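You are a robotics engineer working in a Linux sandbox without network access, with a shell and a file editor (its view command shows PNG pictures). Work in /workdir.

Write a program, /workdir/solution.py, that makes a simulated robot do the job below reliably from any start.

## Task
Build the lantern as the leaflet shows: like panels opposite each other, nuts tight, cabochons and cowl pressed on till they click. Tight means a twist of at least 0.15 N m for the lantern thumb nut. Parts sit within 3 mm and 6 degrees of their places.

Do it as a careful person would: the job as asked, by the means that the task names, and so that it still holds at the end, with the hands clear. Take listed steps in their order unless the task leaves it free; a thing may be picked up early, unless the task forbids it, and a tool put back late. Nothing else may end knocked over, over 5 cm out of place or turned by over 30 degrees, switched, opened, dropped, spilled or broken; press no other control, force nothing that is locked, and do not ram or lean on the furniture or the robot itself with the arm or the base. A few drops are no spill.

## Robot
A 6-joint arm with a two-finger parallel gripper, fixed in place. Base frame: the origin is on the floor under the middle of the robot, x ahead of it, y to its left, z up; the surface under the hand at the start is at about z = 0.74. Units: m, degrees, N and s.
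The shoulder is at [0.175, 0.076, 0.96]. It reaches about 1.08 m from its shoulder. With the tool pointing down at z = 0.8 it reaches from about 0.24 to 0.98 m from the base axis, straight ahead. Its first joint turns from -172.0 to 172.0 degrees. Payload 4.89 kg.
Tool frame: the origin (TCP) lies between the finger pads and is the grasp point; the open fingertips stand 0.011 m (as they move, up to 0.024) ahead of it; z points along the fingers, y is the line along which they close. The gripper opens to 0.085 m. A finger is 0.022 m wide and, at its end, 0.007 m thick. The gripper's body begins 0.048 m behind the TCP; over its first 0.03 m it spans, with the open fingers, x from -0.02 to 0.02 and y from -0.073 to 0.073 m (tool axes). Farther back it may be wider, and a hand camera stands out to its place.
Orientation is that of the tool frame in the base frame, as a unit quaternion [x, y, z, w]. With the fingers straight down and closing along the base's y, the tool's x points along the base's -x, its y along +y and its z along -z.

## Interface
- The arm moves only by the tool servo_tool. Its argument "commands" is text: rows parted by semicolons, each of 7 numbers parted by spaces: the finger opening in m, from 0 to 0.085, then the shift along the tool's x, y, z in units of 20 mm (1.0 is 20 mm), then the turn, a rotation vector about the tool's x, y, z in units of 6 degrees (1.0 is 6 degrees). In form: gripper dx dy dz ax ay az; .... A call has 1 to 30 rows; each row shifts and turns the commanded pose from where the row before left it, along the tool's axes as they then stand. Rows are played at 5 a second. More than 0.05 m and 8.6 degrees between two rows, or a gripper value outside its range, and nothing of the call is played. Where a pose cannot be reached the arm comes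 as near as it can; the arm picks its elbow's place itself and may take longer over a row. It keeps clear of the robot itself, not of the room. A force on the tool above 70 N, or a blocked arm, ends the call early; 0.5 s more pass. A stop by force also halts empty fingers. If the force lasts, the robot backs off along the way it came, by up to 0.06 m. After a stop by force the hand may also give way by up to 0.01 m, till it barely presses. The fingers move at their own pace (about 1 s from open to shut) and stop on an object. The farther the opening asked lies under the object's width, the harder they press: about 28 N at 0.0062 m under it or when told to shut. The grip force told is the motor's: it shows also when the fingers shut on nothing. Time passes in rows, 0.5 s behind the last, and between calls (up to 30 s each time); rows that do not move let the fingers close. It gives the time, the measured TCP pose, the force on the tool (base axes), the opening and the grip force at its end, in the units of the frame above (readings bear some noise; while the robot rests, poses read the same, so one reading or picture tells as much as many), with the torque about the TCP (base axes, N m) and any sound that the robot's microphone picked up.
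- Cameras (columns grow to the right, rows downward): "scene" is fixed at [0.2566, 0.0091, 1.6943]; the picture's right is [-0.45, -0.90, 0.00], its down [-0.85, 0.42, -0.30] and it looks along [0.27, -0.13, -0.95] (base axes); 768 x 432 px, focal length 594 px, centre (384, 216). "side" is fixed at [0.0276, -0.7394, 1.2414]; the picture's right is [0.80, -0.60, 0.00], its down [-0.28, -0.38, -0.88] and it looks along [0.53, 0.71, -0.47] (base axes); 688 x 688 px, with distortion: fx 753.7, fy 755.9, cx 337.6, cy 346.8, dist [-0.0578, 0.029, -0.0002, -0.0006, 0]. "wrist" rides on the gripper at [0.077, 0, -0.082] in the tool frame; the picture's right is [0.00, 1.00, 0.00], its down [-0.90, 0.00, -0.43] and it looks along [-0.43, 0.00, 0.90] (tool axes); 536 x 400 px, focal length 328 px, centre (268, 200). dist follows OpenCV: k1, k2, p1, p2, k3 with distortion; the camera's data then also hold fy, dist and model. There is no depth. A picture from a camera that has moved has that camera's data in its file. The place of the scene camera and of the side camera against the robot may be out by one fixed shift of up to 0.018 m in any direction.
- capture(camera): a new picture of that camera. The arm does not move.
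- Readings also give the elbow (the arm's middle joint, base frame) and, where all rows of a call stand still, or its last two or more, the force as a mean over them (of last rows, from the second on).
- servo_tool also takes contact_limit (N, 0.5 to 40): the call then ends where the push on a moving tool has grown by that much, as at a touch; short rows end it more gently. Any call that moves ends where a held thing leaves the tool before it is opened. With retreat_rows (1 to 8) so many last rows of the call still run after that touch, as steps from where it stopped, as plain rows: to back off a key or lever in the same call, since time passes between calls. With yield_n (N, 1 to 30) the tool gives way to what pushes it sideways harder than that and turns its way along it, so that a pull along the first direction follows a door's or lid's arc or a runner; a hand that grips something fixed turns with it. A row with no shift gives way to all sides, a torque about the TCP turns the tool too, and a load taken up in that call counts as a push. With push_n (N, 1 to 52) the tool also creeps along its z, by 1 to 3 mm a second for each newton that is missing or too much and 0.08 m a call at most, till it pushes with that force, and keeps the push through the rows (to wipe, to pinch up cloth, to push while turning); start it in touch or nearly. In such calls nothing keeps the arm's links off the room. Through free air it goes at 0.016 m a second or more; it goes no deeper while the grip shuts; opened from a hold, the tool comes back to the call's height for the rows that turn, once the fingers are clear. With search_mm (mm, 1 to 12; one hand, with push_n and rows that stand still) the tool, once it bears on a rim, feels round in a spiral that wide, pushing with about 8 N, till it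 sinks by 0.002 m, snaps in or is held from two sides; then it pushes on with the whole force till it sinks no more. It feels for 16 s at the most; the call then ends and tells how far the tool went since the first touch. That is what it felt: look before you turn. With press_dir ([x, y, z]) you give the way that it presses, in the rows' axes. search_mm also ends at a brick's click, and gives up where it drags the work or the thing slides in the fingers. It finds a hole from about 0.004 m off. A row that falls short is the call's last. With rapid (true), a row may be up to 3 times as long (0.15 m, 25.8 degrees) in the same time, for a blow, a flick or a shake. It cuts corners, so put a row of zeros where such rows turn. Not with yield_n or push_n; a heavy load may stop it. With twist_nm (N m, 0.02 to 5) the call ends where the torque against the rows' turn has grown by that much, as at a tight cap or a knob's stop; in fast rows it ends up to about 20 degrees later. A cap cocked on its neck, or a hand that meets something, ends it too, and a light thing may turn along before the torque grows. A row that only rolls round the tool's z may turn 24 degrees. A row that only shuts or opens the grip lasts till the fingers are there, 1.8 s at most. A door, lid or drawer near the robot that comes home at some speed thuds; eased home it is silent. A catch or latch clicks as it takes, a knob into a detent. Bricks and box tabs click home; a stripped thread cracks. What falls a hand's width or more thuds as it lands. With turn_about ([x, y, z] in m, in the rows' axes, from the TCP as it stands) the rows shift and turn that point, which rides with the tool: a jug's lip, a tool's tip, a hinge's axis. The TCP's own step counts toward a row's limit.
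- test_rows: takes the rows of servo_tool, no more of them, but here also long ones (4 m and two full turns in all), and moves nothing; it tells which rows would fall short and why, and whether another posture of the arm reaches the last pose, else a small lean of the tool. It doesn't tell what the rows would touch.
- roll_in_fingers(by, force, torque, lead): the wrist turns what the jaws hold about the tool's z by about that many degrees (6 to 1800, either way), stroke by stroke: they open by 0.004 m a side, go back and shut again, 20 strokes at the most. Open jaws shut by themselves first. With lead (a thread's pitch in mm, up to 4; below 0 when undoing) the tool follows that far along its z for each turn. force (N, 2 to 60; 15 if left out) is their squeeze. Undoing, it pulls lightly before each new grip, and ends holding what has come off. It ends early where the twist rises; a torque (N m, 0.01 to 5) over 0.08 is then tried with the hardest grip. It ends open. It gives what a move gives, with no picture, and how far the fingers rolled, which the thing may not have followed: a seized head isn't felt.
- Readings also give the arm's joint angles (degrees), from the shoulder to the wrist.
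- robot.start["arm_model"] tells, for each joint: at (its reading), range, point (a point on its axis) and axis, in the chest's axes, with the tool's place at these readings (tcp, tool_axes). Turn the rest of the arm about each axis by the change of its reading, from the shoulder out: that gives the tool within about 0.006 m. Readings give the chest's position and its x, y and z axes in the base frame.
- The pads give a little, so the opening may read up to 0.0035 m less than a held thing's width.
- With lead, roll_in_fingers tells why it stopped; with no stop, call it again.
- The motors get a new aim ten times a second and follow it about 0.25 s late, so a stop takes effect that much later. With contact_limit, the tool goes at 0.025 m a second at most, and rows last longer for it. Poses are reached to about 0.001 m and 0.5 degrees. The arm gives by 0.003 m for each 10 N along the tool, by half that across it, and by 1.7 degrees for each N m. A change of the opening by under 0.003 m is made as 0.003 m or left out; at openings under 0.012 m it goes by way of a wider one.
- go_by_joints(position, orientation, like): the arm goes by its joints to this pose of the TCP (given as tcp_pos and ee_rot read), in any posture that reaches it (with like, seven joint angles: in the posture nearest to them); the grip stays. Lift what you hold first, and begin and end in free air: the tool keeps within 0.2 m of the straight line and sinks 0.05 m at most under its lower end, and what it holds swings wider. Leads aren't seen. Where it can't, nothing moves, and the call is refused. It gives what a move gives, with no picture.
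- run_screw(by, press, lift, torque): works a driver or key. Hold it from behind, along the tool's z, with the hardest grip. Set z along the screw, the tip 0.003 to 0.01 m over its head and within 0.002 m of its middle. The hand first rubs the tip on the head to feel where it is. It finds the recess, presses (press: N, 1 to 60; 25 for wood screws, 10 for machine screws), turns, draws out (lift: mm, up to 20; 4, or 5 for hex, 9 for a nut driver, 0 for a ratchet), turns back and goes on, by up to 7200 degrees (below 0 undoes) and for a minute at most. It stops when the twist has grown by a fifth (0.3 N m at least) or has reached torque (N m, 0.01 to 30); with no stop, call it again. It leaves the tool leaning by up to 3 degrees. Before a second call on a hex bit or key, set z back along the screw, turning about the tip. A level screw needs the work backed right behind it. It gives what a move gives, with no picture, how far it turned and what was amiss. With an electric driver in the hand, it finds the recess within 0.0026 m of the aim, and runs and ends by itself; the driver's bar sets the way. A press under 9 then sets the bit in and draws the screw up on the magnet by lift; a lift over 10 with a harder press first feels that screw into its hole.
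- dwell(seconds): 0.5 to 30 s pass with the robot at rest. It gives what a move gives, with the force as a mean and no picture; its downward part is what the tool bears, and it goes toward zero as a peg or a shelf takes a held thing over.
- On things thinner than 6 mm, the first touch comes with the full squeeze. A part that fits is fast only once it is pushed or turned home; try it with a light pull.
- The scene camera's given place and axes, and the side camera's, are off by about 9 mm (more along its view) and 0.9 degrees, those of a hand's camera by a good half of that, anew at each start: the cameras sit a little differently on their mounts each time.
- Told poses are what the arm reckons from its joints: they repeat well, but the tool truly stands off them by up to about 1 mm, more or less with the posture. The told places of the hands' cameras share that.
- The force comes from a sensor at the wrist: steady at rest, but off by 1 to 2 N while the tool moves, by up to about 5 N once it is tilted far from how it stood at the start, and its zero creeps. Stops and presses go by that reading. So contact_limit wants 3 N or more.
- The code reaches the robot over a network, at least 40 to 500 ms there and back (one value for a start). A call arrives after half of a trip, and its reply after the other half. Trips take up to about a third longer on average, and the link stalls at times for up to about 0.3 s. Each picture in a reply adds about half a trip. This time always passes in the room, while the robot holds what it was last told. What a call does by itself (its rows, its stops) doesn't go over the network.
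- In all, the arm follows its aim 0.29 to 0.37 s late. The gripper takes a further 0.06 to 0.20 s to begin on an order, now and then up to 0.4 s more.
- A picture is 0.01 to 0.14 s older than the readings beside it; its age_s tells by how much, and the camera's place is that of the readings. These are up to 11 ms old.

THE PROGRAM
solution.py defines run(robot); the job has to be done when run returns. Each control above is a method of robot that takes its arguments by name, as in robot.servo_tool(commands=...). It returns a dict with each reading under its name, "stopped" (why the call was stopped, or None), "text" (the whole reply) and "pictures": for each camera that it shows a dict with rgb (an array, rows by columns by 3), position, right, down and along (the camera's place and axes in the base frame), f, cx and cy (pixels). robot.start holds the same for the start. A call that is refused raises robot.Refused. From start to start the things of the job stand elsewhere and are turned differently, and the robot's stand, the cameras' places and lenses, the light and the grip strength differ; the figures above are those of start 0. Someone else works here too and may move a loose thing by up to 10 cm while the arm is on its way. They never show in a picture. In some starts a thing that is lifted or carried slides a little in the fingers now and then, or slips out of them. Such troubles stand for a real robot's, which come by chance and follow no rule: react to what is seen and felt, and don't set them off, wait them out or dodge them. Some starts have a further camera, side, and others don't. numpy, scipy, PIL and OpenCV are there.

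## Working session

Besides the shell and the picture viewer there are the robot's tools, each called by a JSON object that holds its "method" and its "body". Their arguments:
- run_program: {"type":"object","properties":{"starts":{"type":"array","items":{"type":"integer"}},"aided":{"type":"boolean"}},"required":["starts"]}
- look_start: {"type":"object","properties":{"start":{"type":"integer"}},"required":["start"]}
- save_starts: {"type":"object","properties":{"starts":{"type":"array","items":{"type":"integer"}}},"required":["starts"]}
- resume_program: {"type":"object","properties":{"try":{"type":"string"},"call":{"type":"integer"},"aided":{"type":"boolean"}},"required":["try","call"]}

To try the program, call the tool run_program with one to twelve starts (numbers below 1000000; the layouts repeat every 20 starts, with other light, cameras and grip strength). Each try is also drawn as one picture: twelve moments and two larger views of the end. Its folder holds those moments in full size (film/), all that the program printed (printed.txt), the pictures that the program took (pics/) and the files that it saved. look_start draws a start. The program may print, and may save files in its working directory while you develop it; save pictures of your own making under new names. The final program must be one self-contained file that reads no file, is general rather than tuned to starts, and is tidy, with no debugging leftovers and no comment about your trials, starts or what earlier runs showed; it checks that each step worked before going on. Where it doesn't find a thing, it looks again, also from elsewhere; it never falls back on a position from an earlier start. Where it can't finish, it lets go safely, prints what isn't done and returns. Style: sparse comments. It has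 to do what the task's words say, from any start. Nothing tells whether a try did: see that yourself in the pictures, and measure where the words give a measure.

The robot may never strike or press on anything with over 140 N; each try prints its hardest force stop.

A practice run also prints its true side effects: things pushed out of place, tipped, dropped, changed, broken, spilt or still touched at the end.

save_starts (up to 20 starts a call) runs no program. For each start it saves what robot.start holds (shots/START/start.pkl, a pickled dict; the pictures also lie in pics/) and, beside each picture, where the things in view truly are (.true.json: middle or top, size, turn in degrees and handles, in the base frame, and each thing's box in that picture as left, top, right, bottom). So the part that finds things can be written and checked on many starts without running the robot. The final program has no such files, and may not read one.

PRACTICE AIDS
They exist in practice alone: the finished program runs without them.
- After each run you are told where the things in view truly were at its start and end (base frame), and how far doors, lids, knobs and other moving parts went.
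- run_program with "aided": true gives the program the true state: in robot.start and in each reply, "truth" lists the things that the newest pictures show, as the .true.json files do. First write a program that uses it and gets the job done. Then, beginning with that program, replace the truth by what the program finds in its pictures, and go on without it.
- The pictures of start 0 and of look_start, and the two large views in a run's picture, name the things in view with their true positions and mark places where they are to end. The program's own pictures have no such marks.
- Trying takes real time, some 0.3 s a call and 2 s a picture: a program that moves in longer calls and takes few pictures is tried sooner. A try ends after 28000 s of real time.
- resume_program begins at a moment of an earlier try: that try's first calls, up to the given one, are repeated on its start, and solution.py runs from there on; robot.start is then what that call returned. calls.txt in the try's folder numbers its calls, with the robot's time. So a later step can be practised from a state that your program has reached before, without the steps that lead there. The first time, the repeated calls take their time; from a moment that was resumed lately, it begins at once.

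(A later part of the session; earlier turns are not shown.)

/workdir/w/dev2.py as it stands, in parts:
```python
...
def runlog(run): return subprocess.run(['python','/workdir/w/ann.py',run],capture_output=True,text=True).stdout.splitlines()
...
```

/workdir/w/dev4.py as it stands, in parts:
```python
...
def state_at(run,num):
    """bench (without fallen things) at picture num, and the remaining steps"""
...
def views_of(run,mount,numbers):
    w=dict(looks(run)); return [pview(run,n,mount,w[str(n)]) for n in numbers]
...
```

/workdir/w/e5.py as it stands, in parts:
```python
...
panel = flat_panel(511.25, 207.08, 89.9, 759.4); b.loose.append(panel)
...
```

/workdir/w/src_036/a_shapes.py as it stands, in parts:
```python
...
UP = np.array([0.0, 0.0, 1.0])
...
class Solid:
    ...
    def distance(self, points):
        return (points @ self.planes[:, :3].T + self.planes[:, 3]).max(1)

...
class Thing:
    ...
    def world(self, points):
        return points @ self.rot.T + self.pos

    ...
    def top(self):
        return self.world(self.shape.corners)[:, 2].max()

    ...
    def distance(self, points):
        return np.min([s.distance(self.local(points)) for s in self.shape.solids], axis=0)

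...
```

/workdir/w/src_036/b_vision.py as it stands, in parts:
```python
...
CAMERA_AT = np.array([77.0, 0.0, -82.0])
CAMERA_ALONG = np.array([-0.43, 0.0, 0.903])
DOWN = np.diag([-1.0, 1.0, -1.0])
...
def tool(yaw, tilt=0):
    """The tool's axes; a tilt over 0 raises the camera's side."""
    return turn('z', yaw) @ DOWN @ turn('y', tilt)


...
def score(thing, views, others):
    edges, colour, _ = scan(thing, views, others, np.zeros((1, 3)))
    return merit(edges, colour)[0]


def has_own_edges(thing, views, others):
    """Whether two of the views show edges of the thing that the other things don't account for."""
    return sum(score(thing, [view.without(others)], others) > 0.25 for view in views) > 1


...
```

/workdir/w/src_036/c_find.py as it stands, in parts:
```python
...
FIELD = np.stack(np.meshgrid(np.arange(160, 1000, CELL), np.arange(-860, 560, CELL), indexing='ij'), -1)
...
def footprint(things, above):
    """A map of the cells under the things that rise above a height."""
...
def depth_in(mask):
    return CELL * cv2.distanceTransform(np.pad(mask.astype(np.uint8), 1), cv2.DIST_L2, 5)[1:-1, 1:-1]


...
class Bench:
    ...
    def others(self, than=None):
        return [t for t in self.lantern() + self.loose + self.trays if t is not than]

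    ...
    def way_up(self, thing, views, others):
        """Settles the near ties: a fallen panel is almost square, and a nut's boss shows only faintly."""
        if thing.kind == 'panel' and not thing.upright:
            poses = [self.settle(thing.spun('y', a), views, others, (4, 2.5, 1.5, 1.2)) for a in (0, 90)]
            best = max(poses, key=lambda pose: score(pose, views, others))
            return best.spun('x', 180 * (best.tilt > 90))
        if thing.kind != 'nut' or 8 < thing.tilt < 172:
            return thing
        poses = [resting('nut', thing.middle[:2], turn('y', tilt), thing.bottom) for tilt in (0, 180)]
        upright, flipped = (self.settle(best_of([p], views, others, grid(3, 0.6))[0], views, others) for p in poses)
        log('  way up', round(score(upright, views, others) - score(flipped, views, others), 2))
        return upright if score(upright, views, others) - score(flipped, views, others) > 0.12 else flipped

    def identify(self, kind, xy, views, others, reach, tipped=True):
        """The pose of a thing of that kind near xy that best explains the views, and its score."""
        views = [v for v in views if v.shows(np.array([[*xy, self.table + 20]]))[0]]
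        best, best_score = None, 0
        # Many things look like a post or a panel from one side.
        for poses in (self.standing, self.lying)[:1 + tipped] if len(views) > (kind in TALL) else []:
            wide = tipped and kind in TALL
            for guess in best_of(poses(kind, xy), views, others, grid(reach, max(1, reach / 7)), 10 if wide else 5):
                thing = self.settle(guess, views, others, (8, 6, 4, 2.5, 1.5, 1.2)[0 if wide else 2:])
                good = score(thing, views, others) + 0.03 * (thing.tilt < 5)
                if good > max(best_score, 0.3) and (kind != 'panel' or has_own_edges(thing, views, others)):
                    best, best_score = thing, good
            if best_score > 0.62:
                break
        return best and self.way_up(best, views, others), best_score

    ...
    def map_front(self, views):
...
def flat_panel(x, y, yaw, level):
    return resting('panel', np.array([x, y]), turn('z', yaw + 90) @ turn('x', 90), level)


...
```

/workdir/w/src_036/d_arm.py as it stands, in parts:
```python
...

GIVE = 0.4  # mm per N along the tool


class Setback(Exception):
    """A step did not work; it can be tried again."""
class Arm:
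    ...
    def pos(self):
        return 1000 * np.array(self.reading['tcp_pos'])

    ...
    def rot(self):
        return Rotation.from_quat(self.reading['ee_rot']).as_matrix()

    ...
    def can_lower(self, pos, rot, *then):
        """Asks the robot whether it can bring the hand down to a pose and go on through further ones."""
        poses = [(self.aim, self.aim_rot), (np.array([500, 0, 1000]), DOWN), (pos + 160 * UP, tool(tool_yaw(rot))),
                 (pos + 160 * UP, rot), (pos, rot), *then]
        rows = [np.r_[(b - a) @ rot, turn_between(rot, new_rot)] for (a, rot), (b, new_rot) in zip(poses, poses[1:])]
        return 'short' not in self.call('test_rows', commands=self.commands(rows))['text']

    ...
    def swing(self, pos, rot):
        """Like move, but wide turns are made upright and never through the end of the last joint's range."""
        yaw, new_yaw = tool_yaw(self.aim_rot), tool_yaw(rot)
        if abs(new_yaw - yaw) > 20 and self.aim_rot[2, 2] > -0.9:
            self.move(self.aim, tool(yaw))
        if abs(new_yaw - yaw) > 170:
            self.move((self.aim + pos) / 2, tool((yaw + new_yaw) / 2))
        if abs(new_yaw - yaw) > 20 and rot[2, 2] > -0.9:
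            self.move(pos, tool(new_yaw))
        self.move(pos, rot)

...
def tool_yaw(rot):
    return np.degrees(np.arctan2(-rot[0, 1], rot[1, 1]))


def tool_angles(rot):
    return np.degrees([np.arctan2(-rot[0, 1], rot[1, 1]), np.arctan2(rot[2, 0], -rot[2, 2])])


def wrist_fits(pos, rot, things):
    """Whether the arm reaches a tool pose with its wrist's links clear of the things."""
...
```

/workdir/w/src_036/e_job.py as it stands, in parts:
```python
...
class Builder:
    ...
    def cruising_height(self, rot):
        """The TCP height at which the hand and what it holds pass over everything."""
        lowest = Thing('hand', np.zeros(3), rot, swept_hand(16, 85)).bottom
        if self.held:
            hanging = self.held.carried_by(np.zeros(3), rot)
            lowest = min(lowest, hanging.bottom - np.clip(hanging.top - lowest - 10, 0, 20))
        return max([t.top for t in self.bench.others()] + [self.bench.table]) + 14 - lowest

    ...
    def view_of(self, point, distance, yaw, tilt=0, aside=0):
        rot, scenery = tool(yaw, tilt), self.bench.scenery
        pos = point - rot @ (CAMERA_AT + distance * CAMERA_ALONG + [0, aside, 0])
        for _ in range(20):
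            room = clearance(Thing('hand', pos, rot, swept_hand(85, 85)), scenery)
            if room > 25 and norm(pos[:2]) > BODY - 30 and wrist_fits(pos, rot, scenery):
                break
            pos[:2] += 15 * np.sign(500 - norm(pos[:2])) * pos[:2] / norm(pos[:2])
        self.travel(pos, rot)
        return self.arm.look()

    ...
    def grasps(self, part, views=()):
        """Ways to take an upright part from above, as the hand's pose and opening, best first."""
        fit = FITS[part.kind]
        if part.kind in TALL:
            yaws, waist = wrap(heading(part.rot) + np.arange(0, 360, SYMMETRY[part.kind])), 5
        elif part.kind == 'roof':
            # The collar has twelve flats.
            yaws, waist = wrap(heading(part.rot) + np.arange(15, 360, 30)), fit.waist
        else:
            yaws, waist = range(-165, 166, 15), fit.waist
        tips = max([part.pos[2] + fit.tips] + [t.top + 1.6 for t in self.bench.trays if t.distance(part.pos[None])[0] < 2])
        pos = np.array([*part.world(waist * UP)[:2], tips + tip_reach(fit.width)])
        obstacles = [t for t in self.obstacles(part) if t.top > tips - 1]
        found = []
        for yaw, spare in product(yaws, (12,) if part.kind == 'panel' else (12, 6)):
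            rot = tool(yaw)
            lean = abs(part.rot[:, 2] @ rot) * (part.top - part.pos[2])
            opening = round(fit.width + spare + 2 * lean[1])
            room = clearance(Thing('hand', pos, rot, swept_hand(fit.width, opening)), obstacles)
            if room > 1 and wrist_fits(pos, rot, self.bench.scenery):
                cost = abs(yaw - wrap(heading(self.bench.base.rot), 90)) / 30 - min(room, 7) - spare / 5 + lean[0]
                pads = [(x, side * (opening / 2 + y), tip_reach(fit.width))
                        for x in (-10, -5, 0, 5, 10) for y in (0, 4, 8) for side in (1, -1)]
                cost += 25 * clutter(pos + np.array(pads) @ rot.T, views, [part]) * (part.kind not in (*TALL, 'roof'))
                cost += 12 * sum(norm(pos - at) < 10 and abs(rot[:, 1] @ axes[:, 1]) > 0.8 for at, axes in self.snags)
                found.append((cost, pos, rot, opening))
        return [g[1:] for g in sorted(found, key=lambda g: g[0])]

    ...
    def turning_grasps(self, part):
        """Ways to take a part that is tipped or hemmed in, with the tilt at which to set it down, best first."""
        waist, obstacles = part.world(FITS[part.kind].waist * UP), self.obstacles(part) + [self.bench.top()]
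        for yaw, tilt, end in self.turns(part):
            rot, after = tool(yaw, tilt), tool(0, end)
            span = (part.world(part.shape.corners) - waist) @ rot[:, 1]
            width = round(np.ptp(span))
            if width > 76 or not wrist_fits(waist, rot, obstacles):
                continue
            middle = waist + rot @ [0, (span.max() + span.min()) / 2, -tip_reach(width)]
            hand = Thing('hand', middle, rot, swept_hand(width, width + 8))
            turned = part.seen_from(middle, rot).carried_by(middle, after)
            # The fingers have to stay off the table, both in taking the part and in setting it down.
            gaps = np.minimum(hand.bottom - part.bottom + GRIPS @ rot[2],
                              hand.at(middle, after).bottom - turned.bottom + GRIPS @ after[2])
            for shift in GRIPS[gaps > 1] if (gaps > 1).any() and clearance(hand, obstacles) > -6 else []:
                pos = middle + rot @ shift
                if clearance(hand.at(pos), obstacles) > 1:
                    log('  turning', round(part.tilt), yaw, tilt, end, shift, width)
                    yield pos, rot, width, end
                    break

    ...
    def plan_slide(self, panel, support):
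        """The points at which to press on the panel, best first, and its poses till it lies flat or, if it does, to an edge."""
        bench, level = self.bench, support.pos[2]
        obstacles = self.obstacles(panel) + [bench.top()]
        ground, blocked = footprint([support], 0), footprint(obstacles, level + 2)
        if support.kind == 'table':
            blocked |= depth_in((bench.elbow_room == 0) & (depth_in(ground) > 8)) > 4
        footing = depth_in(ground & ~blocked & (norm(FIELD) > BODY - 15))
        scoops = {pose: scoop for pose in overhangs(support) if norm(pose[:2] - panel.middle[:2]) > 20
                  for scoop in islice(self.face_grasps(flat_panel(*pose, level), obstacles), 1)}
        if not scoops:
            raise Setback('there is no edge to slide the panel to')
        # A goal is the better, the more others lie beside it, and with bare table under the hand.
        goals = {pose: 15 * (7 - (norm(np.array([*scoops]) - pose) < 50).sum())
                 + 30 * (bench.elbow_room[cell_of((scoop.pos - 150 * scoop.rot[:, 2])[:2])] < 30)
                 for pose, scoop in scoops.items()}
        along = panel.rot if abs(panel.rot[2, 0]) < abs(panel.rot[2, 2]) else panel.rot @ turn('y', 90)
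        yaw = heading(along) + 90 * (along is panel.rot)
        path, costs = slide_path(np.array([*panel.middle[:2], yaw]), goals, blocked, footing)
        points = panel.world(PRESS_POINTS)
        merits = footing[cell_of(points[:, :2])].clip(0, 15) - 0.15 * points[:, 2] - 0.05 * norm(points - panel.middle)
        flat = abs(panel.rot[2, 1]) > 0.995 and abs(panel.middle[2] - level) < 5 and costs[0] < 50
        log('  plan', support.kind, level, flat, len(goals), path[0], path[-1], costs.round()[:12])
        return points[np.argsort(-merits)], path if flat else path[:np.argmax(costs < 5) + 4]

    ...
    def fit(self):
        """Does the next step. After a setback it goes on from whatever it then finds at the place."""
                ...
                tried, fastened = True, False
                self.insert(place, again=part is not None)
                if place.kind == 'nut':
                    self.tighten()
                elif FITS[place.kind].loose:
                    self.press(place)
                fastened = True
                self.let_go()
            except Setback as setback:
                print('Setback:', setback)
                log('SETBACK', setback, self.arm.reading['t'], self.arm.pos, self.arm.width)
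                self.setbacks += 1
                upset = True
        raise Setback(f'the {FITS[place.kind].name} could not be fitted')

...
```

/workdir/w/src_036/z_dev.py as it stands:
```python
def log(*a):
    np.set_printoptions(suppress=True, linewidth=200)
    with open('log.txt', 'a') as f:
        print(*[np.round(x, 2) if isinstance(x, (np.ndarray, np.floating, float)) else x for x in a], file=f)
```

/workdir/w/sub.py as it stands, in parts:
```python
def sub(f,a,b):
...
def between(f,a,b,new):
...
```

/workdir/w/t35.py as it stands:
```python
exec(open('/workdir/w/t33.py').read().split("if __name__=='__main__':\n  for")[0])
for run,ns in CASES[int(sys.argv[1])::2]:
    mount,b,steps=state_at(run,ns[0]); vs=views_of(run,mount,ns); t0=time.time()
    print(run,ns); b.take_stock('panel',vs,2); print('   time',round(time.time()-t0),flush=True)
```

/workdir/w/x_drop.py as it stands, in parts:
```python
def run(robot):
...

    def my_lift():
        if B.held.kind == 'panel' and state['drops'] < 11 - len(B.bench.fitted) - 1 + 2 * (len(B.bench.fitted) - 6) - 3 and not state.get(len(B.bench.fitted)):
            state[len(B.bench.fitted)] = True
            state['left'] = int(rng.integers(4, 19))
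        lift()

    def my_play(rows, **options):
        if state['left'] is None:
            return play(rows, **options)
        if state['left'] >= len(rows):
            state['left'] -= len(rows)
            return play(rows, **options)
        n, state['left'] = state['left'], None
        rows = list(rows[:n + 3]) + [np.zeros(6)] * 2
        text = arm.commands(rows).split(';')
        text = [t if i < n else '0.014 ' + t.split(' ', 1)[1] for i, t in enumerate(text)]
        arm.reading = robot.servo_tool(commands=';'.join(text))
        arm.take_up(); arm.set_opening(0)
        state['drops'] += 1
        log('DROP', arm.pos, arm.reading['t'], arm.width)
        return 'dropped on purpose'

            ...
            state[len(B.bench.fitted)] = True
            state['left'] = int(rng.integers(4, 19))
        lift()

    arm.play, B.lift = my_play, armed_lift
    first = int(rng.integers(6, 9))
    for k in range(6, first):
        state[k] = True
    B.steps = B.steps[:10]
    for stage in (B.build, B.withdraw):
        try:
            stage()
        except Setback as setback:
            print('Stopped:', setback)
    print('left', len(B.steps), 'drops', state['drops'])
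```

```bash
cd /workdir/w; cat > /tmp/p1.py <<'E'
from sub import *
sub('d_arm.py',"""        poses = [(self.aim, self.aim_rot), (np.array([500, 0, 1000]), DOWN), (pos + 160 * UP, tool(tool_yaw(rot))),
                 (pos + 160 * UP, rot), (pos, rot), *then]
""","""        over = pos + HEADROOM * UP
        poses = [(self.aim, self.aim_rot), (np.array([500, 0, 1000]), DOWN),
                 (over, tool(tool_yaw(rot)) if is_tilted(rot) else rot), (over, rot), (pos, rot), *then]
""")
sub('d_arm.py',"GIVE = 0.4  # mm per N along the tool\n","GIVE = 0.4  # mm per N along the tool\nHEADROOM = 150  # the rise that takes a held part clear of everything\n")
sub('d_arm.py',"abs(new_yaw - yaw) > 20 and self.aim_rot[2, 2] > -0.9:","abs(new_yaw - yaw) > 20 and is_tilted(self.aim_rot):")
sub('d_arm.py',"abs(new_yaw - yaw) > 20 and rot[2, 2] > -0.9:","abs(new_yaw - yaw) > 20 and is_tilted(rot):")
sub('d_arm.py',"def tool_angles(rot):","def is_tilted(rot):\n    return rot[2, 2] > -0.88\n\n\ndef tool_angles(rot):")
s=open('src/d_arm.py').read().rstrip('\n')
s+='''


def can_lift(pos, rot, things):
    return wrist_fits(pos, rot, things) and wrist_fits(pos + HEADROOM * UP, rot, [])


'''
open('src/d_arm.py','w').write(s)
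sub('e_job.py',"if room > 1 and wrist_fits(pos, rot, self.bench.scenery):","if room > 1 and can_lift(pos, rot, self.bench.scenery):")
sub('e_job.py',"if width > 76 or not wrist_fits(waist, rot, obstacles):","if width > 76 or not can_lift(waist, rot, obstacles):")
sub('e_job.py',"""        pos = point - rot @ (CAMERA_AT + distance * CAMERA_ALONG + [0, aside, 0])
""","""        pos = point - rot @ (CAMERA_AT + distance * CAMERA_ALONG + [0, aside, 0])
        pos[2] = max(pos[2], self.cruising_height(rot))
""")
sub('c_find.py',"""    def identify(self, kind, xy,""","""    def is_sunk(self, thing):
        \"\"\"Whether a pose reaches into the table or the base or, if the thing lies, into a tray.\"\"\"
        grounds = [t for t in self.others() if t.kind == 'base' or t.kind == 'tray' and thing.tilt > 45]
        points = thing.world(thing.shape.skin)
        return thing.bottom < self.table - 4 or any(t.distance(points).min() < -4 for t in grounds)

    def identify(self, kind, xy,""")
E
python /tmp/p1.py; tail -c 200 src/d_arm.py | cat -A | tail -8; head -c 200 src/e_job.py; python ann.py 034_start4 | grep -E "plan|slide|close look|SETBACK|DROP|found panel" | cut -c1-190 | head -50
```

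```text
:, 0]))$
    return (abs(roll) < 160 and abs(tool_yaw(rot) + np.degrees(-bearing)) < 180$
            and 140 < norm(links[-1] - SHOULDER) < 812 and all(t.distance(links).min() > 62 for t in things))$
$
$
# ---------------------------------------------------------------- the job

# width: between the pads; tips: the fingertips' height over the foot; waist: the height of the middle of the band
# that th  found panel [497.84 214.31 743.81] 2 0.82 True
  found panel [495.85 100.33 743.79] 2 0.8 True
  found panel [427.94 215.66 743.79] 2 0.79 True
  found panel [425.46 101.82 743.8 ] 2 0.77 True
DROP [428.1 214.4 948.2] 332.4 0.0
SETBACK dropped on purpose 332.4 [428.1 214.4 948.2] 0.0
  found panel [428.46 215.18 743.89] 4 0.7 True
  close look [430.9  215.07 785.51] 3.99 [-0.    0.07  1.  ] 0.64
DROP [442.1 -46.4 965. ] 409.3 0.0
SETBACK dropped on purpose 409.3 [442.1 -46.4 965. ] 0.0
  found panel [603.14 -34.92 741.52] 89 0.85 True
  close look [565.85 -18.14 742.06] 89.95 [0.02 1.   0.  ] 0.86
  plan table 739.93 True 37 [565.85 -18.14 154.9 ] [264.5 388.  180. ] [  3.   0.   0.   0.   0.   2.  57. 143. 222. 293. 345. 392.]
  slide 14 84 44 (array([569.62805781, -11.59454607, 764.44460852]), array([-120.,  -20.]))
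  close look [540.25 -11.56 741.59] 89.87 [-0.03  1.    0.  ] 0.86
  plan table 739.93 False 37 [540.25 -11.56 141.18] [264.5 388.  360. ] [131. 163. 242. 302. 355. 419. 473. 495. 490. 499. 485. 446.]
  slide 9 25 44 (array([544.02976422,  -5.02251131, 764.44460852]), array([-120.,  -20.]))
  close look [539.86 -11.8  741.83] 89.69 [0.01 1.   0.01] 0.86
  plan table 739.93 False 37 [539.86 -11.8  141.22] [264.5 388.  180. ] [130. 164. 241. 303. 356. 419. 473. 495. 490. 499. 485. 446.]
  slide 9 25 44 (array([543.63694893,  -5.26084247, 764.44460852]), array([-120.,  -20.]))
  close look [539.72 -11.84 741.83] 89.7 [0.02 1.   0.01] 0.86
  plan table 739.93 False 37 [539.72 -11.84 140.93] [264.5 388.  360. ] [130. 163. 244. 304. 355. 419. 472. 497. 493. 501. 487. 448.]
  slide 9 25 44 (array([543.49749419,  -5.2995332 , 764.44460852]), array([-120.,  -20.]))
  close look [539.44 -11.88 741.87] 89.55 [0.02 1.   0.01] 0.86
  plan table 739.93 False 37 [539.44 -11.88 140.82] [264.5 388.  360. ] [130. 163. 243. 304. 356. 418. 470. 497. 493. 501. 487. 448.]
  slide 9 25 44 (array([543.21144647,  -5.33883992, 764.44460852]), array([-120.,  -20.]))
  close look [539.57 -11.94 741.49] 89.65 [0.01 1.   0.01] 0.85
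  plan table 739.93 False 37 [539.57 -11.94 140.68] [264.5 356.  180. ] [129. 162. 242. 303. 356. 418. 470. 493. 489. 497. 484. 444.]
  slide 9 25 44 (array([543.35071462,  -5.39594604, 764.44460852]), array([-120.,  -20.]))
  close look [539.05 -12.04 742.14] 89.51 [0.01 1.   0.01] 0.86
  plan table 739.93 False 37 [539.05 -12.04 140.49] [264.5 388.  360. ] [129. 162. 243. 302. 354. 420. 472. 491. 488. 495. 481. 441.]
  slide 9 25 44 (array([542.82945745,  -5.49939163, 764.44460852]), array([-120.,  -20.]))
  close look [539.01 -11.88 741.65] 89.78 [0.01 1.   0.  ] 0.86
  plan table 739.93 False 37 [539.01 -11.88 140.21] [264.5 388.  180. ] [126. 161. 240. 303. 355. 420. 472. 495. 492. 499. 485. 445.]
  slide 9 25 44 (array([542.78303429,  -5.34356651, 764.44460852]), array([-120.,  -20.]))
  close look [538.93 -12.02 741.45] 89.61 [0.01 1.   0.01] 0.86
  plan table 739.93 False 37 [538.93 -12.02 -39.84] [264.5 388.  180. ] [146. 180. 258. 318. 368. 440. 480. 493. 495. 498. 477. 431.]
  slide 9 24 44 (array([542.70649594,  -5.47549002, 764.44460852]), array([-120.,  -20.]))
  close look [538.41 -11.98 742.03] 89.52 [0.01 1.   0.01] 0.86
  plan table 739.93 False 37 [538.41 -11.98 139.86] [264.5 388.  360. ] [146. 179. 260. 319. 367. 439. 479. 492. 496. 498. 477. 431.]
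  slide 9 24 44 (array([542.18498874,  -5.43823895, 764.44460852]), array([-120.,  -20.]))
SETBACK the panel would not stand upright 1338.8 [474.5  12.  784.1] 44.9
  close look [538.37 -11.95 741.6 ] 89.65 [0.01 1.   0.01] 0.85
  plan table 739.93 False 37 [538.37 -11.95 139.67] [264.5 388.  360. ] [146. 179. 260. 320. 370. 438. 478. 494. 498. 500. 479. 433.]
  slide 9 24 44 (array([542.14399082,  -5.40648772, 764.44460852]), array([-120.,  -20.]))
  close look [537.96 -12.02 741.99] 89.53 [0.01 1.   0.01] 0.85
  plan table 739.93 False 37 [537.96 -12.02 139.49] [264.5 340.  360. ] [145. 180. 261. 317. 369. 438. 478. 493. 501. 494. 482. 440.]
  slide 20 24 44 (array([541.73662567,  -5.4810187 , 764.44460852]), array([-120.,  -20.]))
  close look None None None 0
SETBACK the panel is not where it was 1522.1 [382.4 -12.5 891.6] 85.2Traceback (most recent call last):
  File "/tmp/p1.py", line 1, in <module>
    from sub import *
ModuleNotFoundError: No module named 'sub'
```

```bash
cd /workdir/w; PYTHONPATH=. python /tmp/p1.py; sed -n '/def can_lift/,$p' src/d_arm.py | cat -A | tail -6; head -c 100 src/e_job.py | cat -A | head -3; cat > t38.py <<'E'
exec(open('/workdir/w/t36.py').read().split("if __name__=='__main__':\n  mount")[0])
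run='034_start4'
L=[l for l in runlog(run)]
i=next(i for i,l in enumerate(L) if l.startswith('  plan'))
n=max(int(l.split('#')[1]) for l in L[:i] if l.startswith('look'))
print(n,[l for l in L[:i] if l.startswith('look')][-7:])
mount,b,steps=state_at(run,n+1)
ns=[int(l.split('#')[1]) for l in L[:i] if l.startswith('look')][-3:]
b.map_front(views_of(run,mount,ns))
p=flat_panel(565.85,-18.14,154.9,b.table)
obst=b.others()+b.scenery+[b.top()]
ground,blocked=footprint([b.top()],0),footprint(obst,b.table+2)
unk=depth_in((b.elbow_room==0)&(depth_in(ground)>8))>4
im=np.zeros(FIELD.shape[:2]+(3,),'u1'); im[ground]=(0,90,0); im[unk]=(90,90,90); im[blocked]=(0,0,200); im[footprint([p],0)]=(0,255,255)
cv2.imwrite('a.png',cv2.resize(im[::-1,::-1],None,fx=1.6,fy=1.6,interpolation=cv2.INTER_NEAREST))
print(b.front,[ (t.pos.round(),t.shape.corners.max(0).round()) for t in b.trays])
E
export OMP_NUM_THREADS=1 OPENBLAS_NUM_THREADS=1; ./build.sh; python t38.py
```

```text
def can_lift(pos, rot, things):$
    return wrist_fits(pos, rot, things) and wrist_fits(pos + HEADROOM * UP, rot, [])$
$
$
# ---------------------------------------------------------------- the job$
$
# width: between the pad1924 solution.py
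294 ['look 60.9 #280', 'look 85.2 #282', 'look 85.2 #284', 'look 85.2 #286', 'look 85.2 #289', 'look 85.2 #291', 'look 85.2 #294']
(np.float64(244.0), np.float64(0.0)) [(array([ 469., -309.,  754.]), array([119., 140.,   0.])), (array([499., 157., 758.]), array([115., 110.,   0.]))]
```

View /workdir/w/a.png

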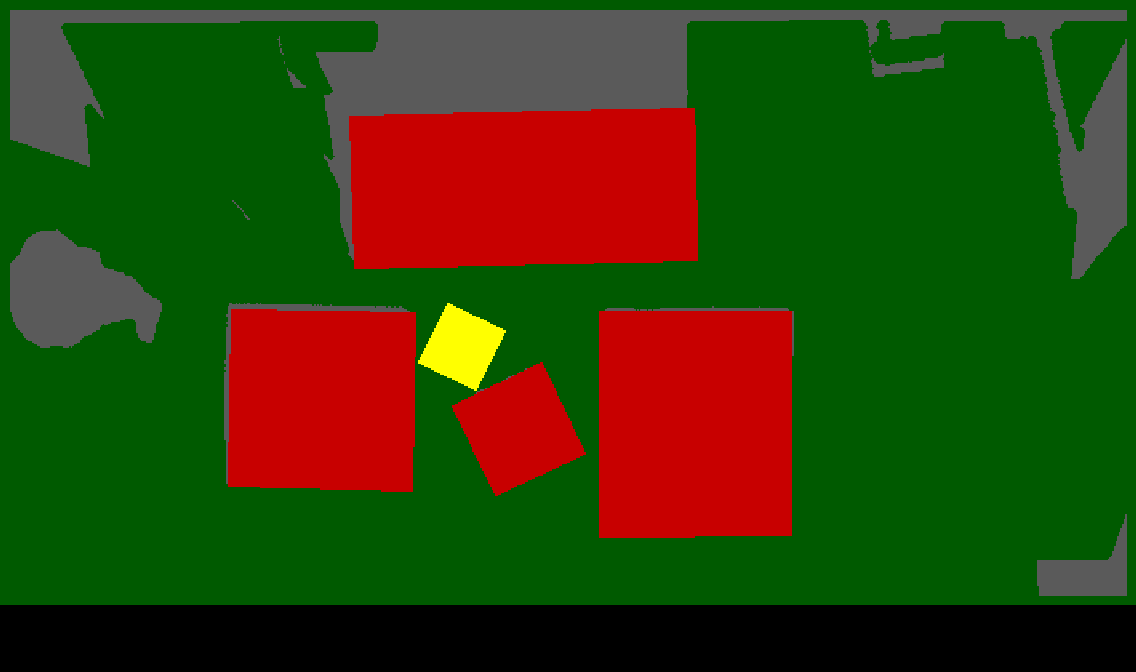

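```bash
cd /workdir/w; cat > p2.py <<'E'
from sub import *
between('c_find.py',"    def is_sunk(self, thing):","    def identify(",'''    def is_sunk(self, panel):
        """Whether a panel's pose reaches into the table or the base or, if it lies, into a tray."""
        grounds = [t for t in self.others() if t.kind == 'base' or t.kind == 'tray' and abs(panel.rot[2, 1]) > 0.75]
        points = panel.world(panel.shape.skin)
        return panel.bottom < self.table - 4 or any(t.distance(points).min() < -4 for t in grounds)

''')
sub('c_find.py',"""                if good > max(best_score, 0.3) and (kind != 'panel' or has_own_edges(thing, views, others)):
""","""                if good > max(best_score, 0.3) and (
                        kind != 'panel' or has_own_edges(thing, views, others) and not self.is_sunk(thing)):
""")
sub('c_find.py',"best = max(poses, key=lambda pose: score(pose, views, others))","best = max(poses, key=lambda pose: score(pose, views, others) - self.is_sunk(pose))")
sub('e_job.py',"""        return points[np.argsort(-merits)], path if flat""","""        if flat and costs.max() > 200:
            raise Setback('the panel lies hemmed in')
        return points[np.argsort(-merits)], path if flat""")
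sub('e_job.py',"""        except Setback as setback:
            print('Stopped:', setback)
""","""        except Exception as trouble:
            print('Stopped:', trouble)
            log(__import__('traceback').format_exc())
""")
E
python p2.py; ./build.sh; python - <<'E'
s=open('/workdir/w/x_drop.py').read()
a=s.index("    def my_lift():"); b=s.index("    def my_play(")
s=s[:a]+s[b:]
s=s.replace("    B.steps = B.steps[:10]\n","""    fit = B.fit

    def my_fit():
        if len(B.bench.fitted) >= 10:
            raise Setback('harness done')
        fit()

    B.fit = my_fit
""")
open('/workdir/w/x_drop.py','w').write(s)
E
export OMP_NUM_THREADS=1 OPENBLAS_NUM_THREADS=1; (timeout 550 python t35.py 0 > o0.txt 2>&1 &  timeout 550 python t35.py 1 > o1.txt 2>&1; wait); cat o0.txt o1.txt | cut -c1-120
```

```text
1928 solution.py
033_start0 (221, 224, 226)
  found panel [484.21 175.3  743.49] 0 0.58 False
   time 21
033_start0 (389, 391, 393)
  found panel [384.   -64.71 747.11] 84 0.85 True
  found panel [398.43 102.14 758.19] 90 0.77 True
   time 56
033_start1 (267, 269, 271)
  found panel [ 616.5  -150.84  748.52] 82 0.82 True
   time 27
033_start1 (342, 344, 346)
   time 2
033_start5 (205, 207, 209)
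  found panel [480.83 -61.36 753.51] 5 0.62 True
   time 43
033_start6 (225, 227, 230)
  found panel [587.    -8.99 745.65] 83 0.89 True
   time 41
033_start6 (468, 470, 472)
  found panel [ 594.78 -201.48  751.09] 86 0.77 True
   time 23
033_start6 (483, 485, 487)
  found panel [ 564.37 -210.91  739.92] 88 0.31 True
   time 20
033_start0 (285, 287, 290)
  found panel [396.63 -57.93 747.75] 83 0.84 True
   time 21
033_start1 (238, 240, 243)
  found panel [579.6   77.24 744.54] 5 0.85 False
  found panel [564.19  38.38 744.45] 1 0.32 False
  found panel [493.98  56.72 759.21] 89 0.83 True
   time 18
033_start1 (282, 285, 287)
   time 2
033_start4 (255, 257, 259)
  found panel [397.67 -29.97 756.36] 88 0.82 True
   time 22
033_start5 (268, 270, 272)
  found panel [516.01  39.9  759.48] 89 0.8 True
   time 22
033_start6 (427, 429, 431)
  found panel [ 595.42 -206.07  756.43] 90 0.89 True
   time 22
033_start6 (476, 479, 481)
  found panel [ 600.57 -200.05  748.72] 89 0.87 True
   time 24
```

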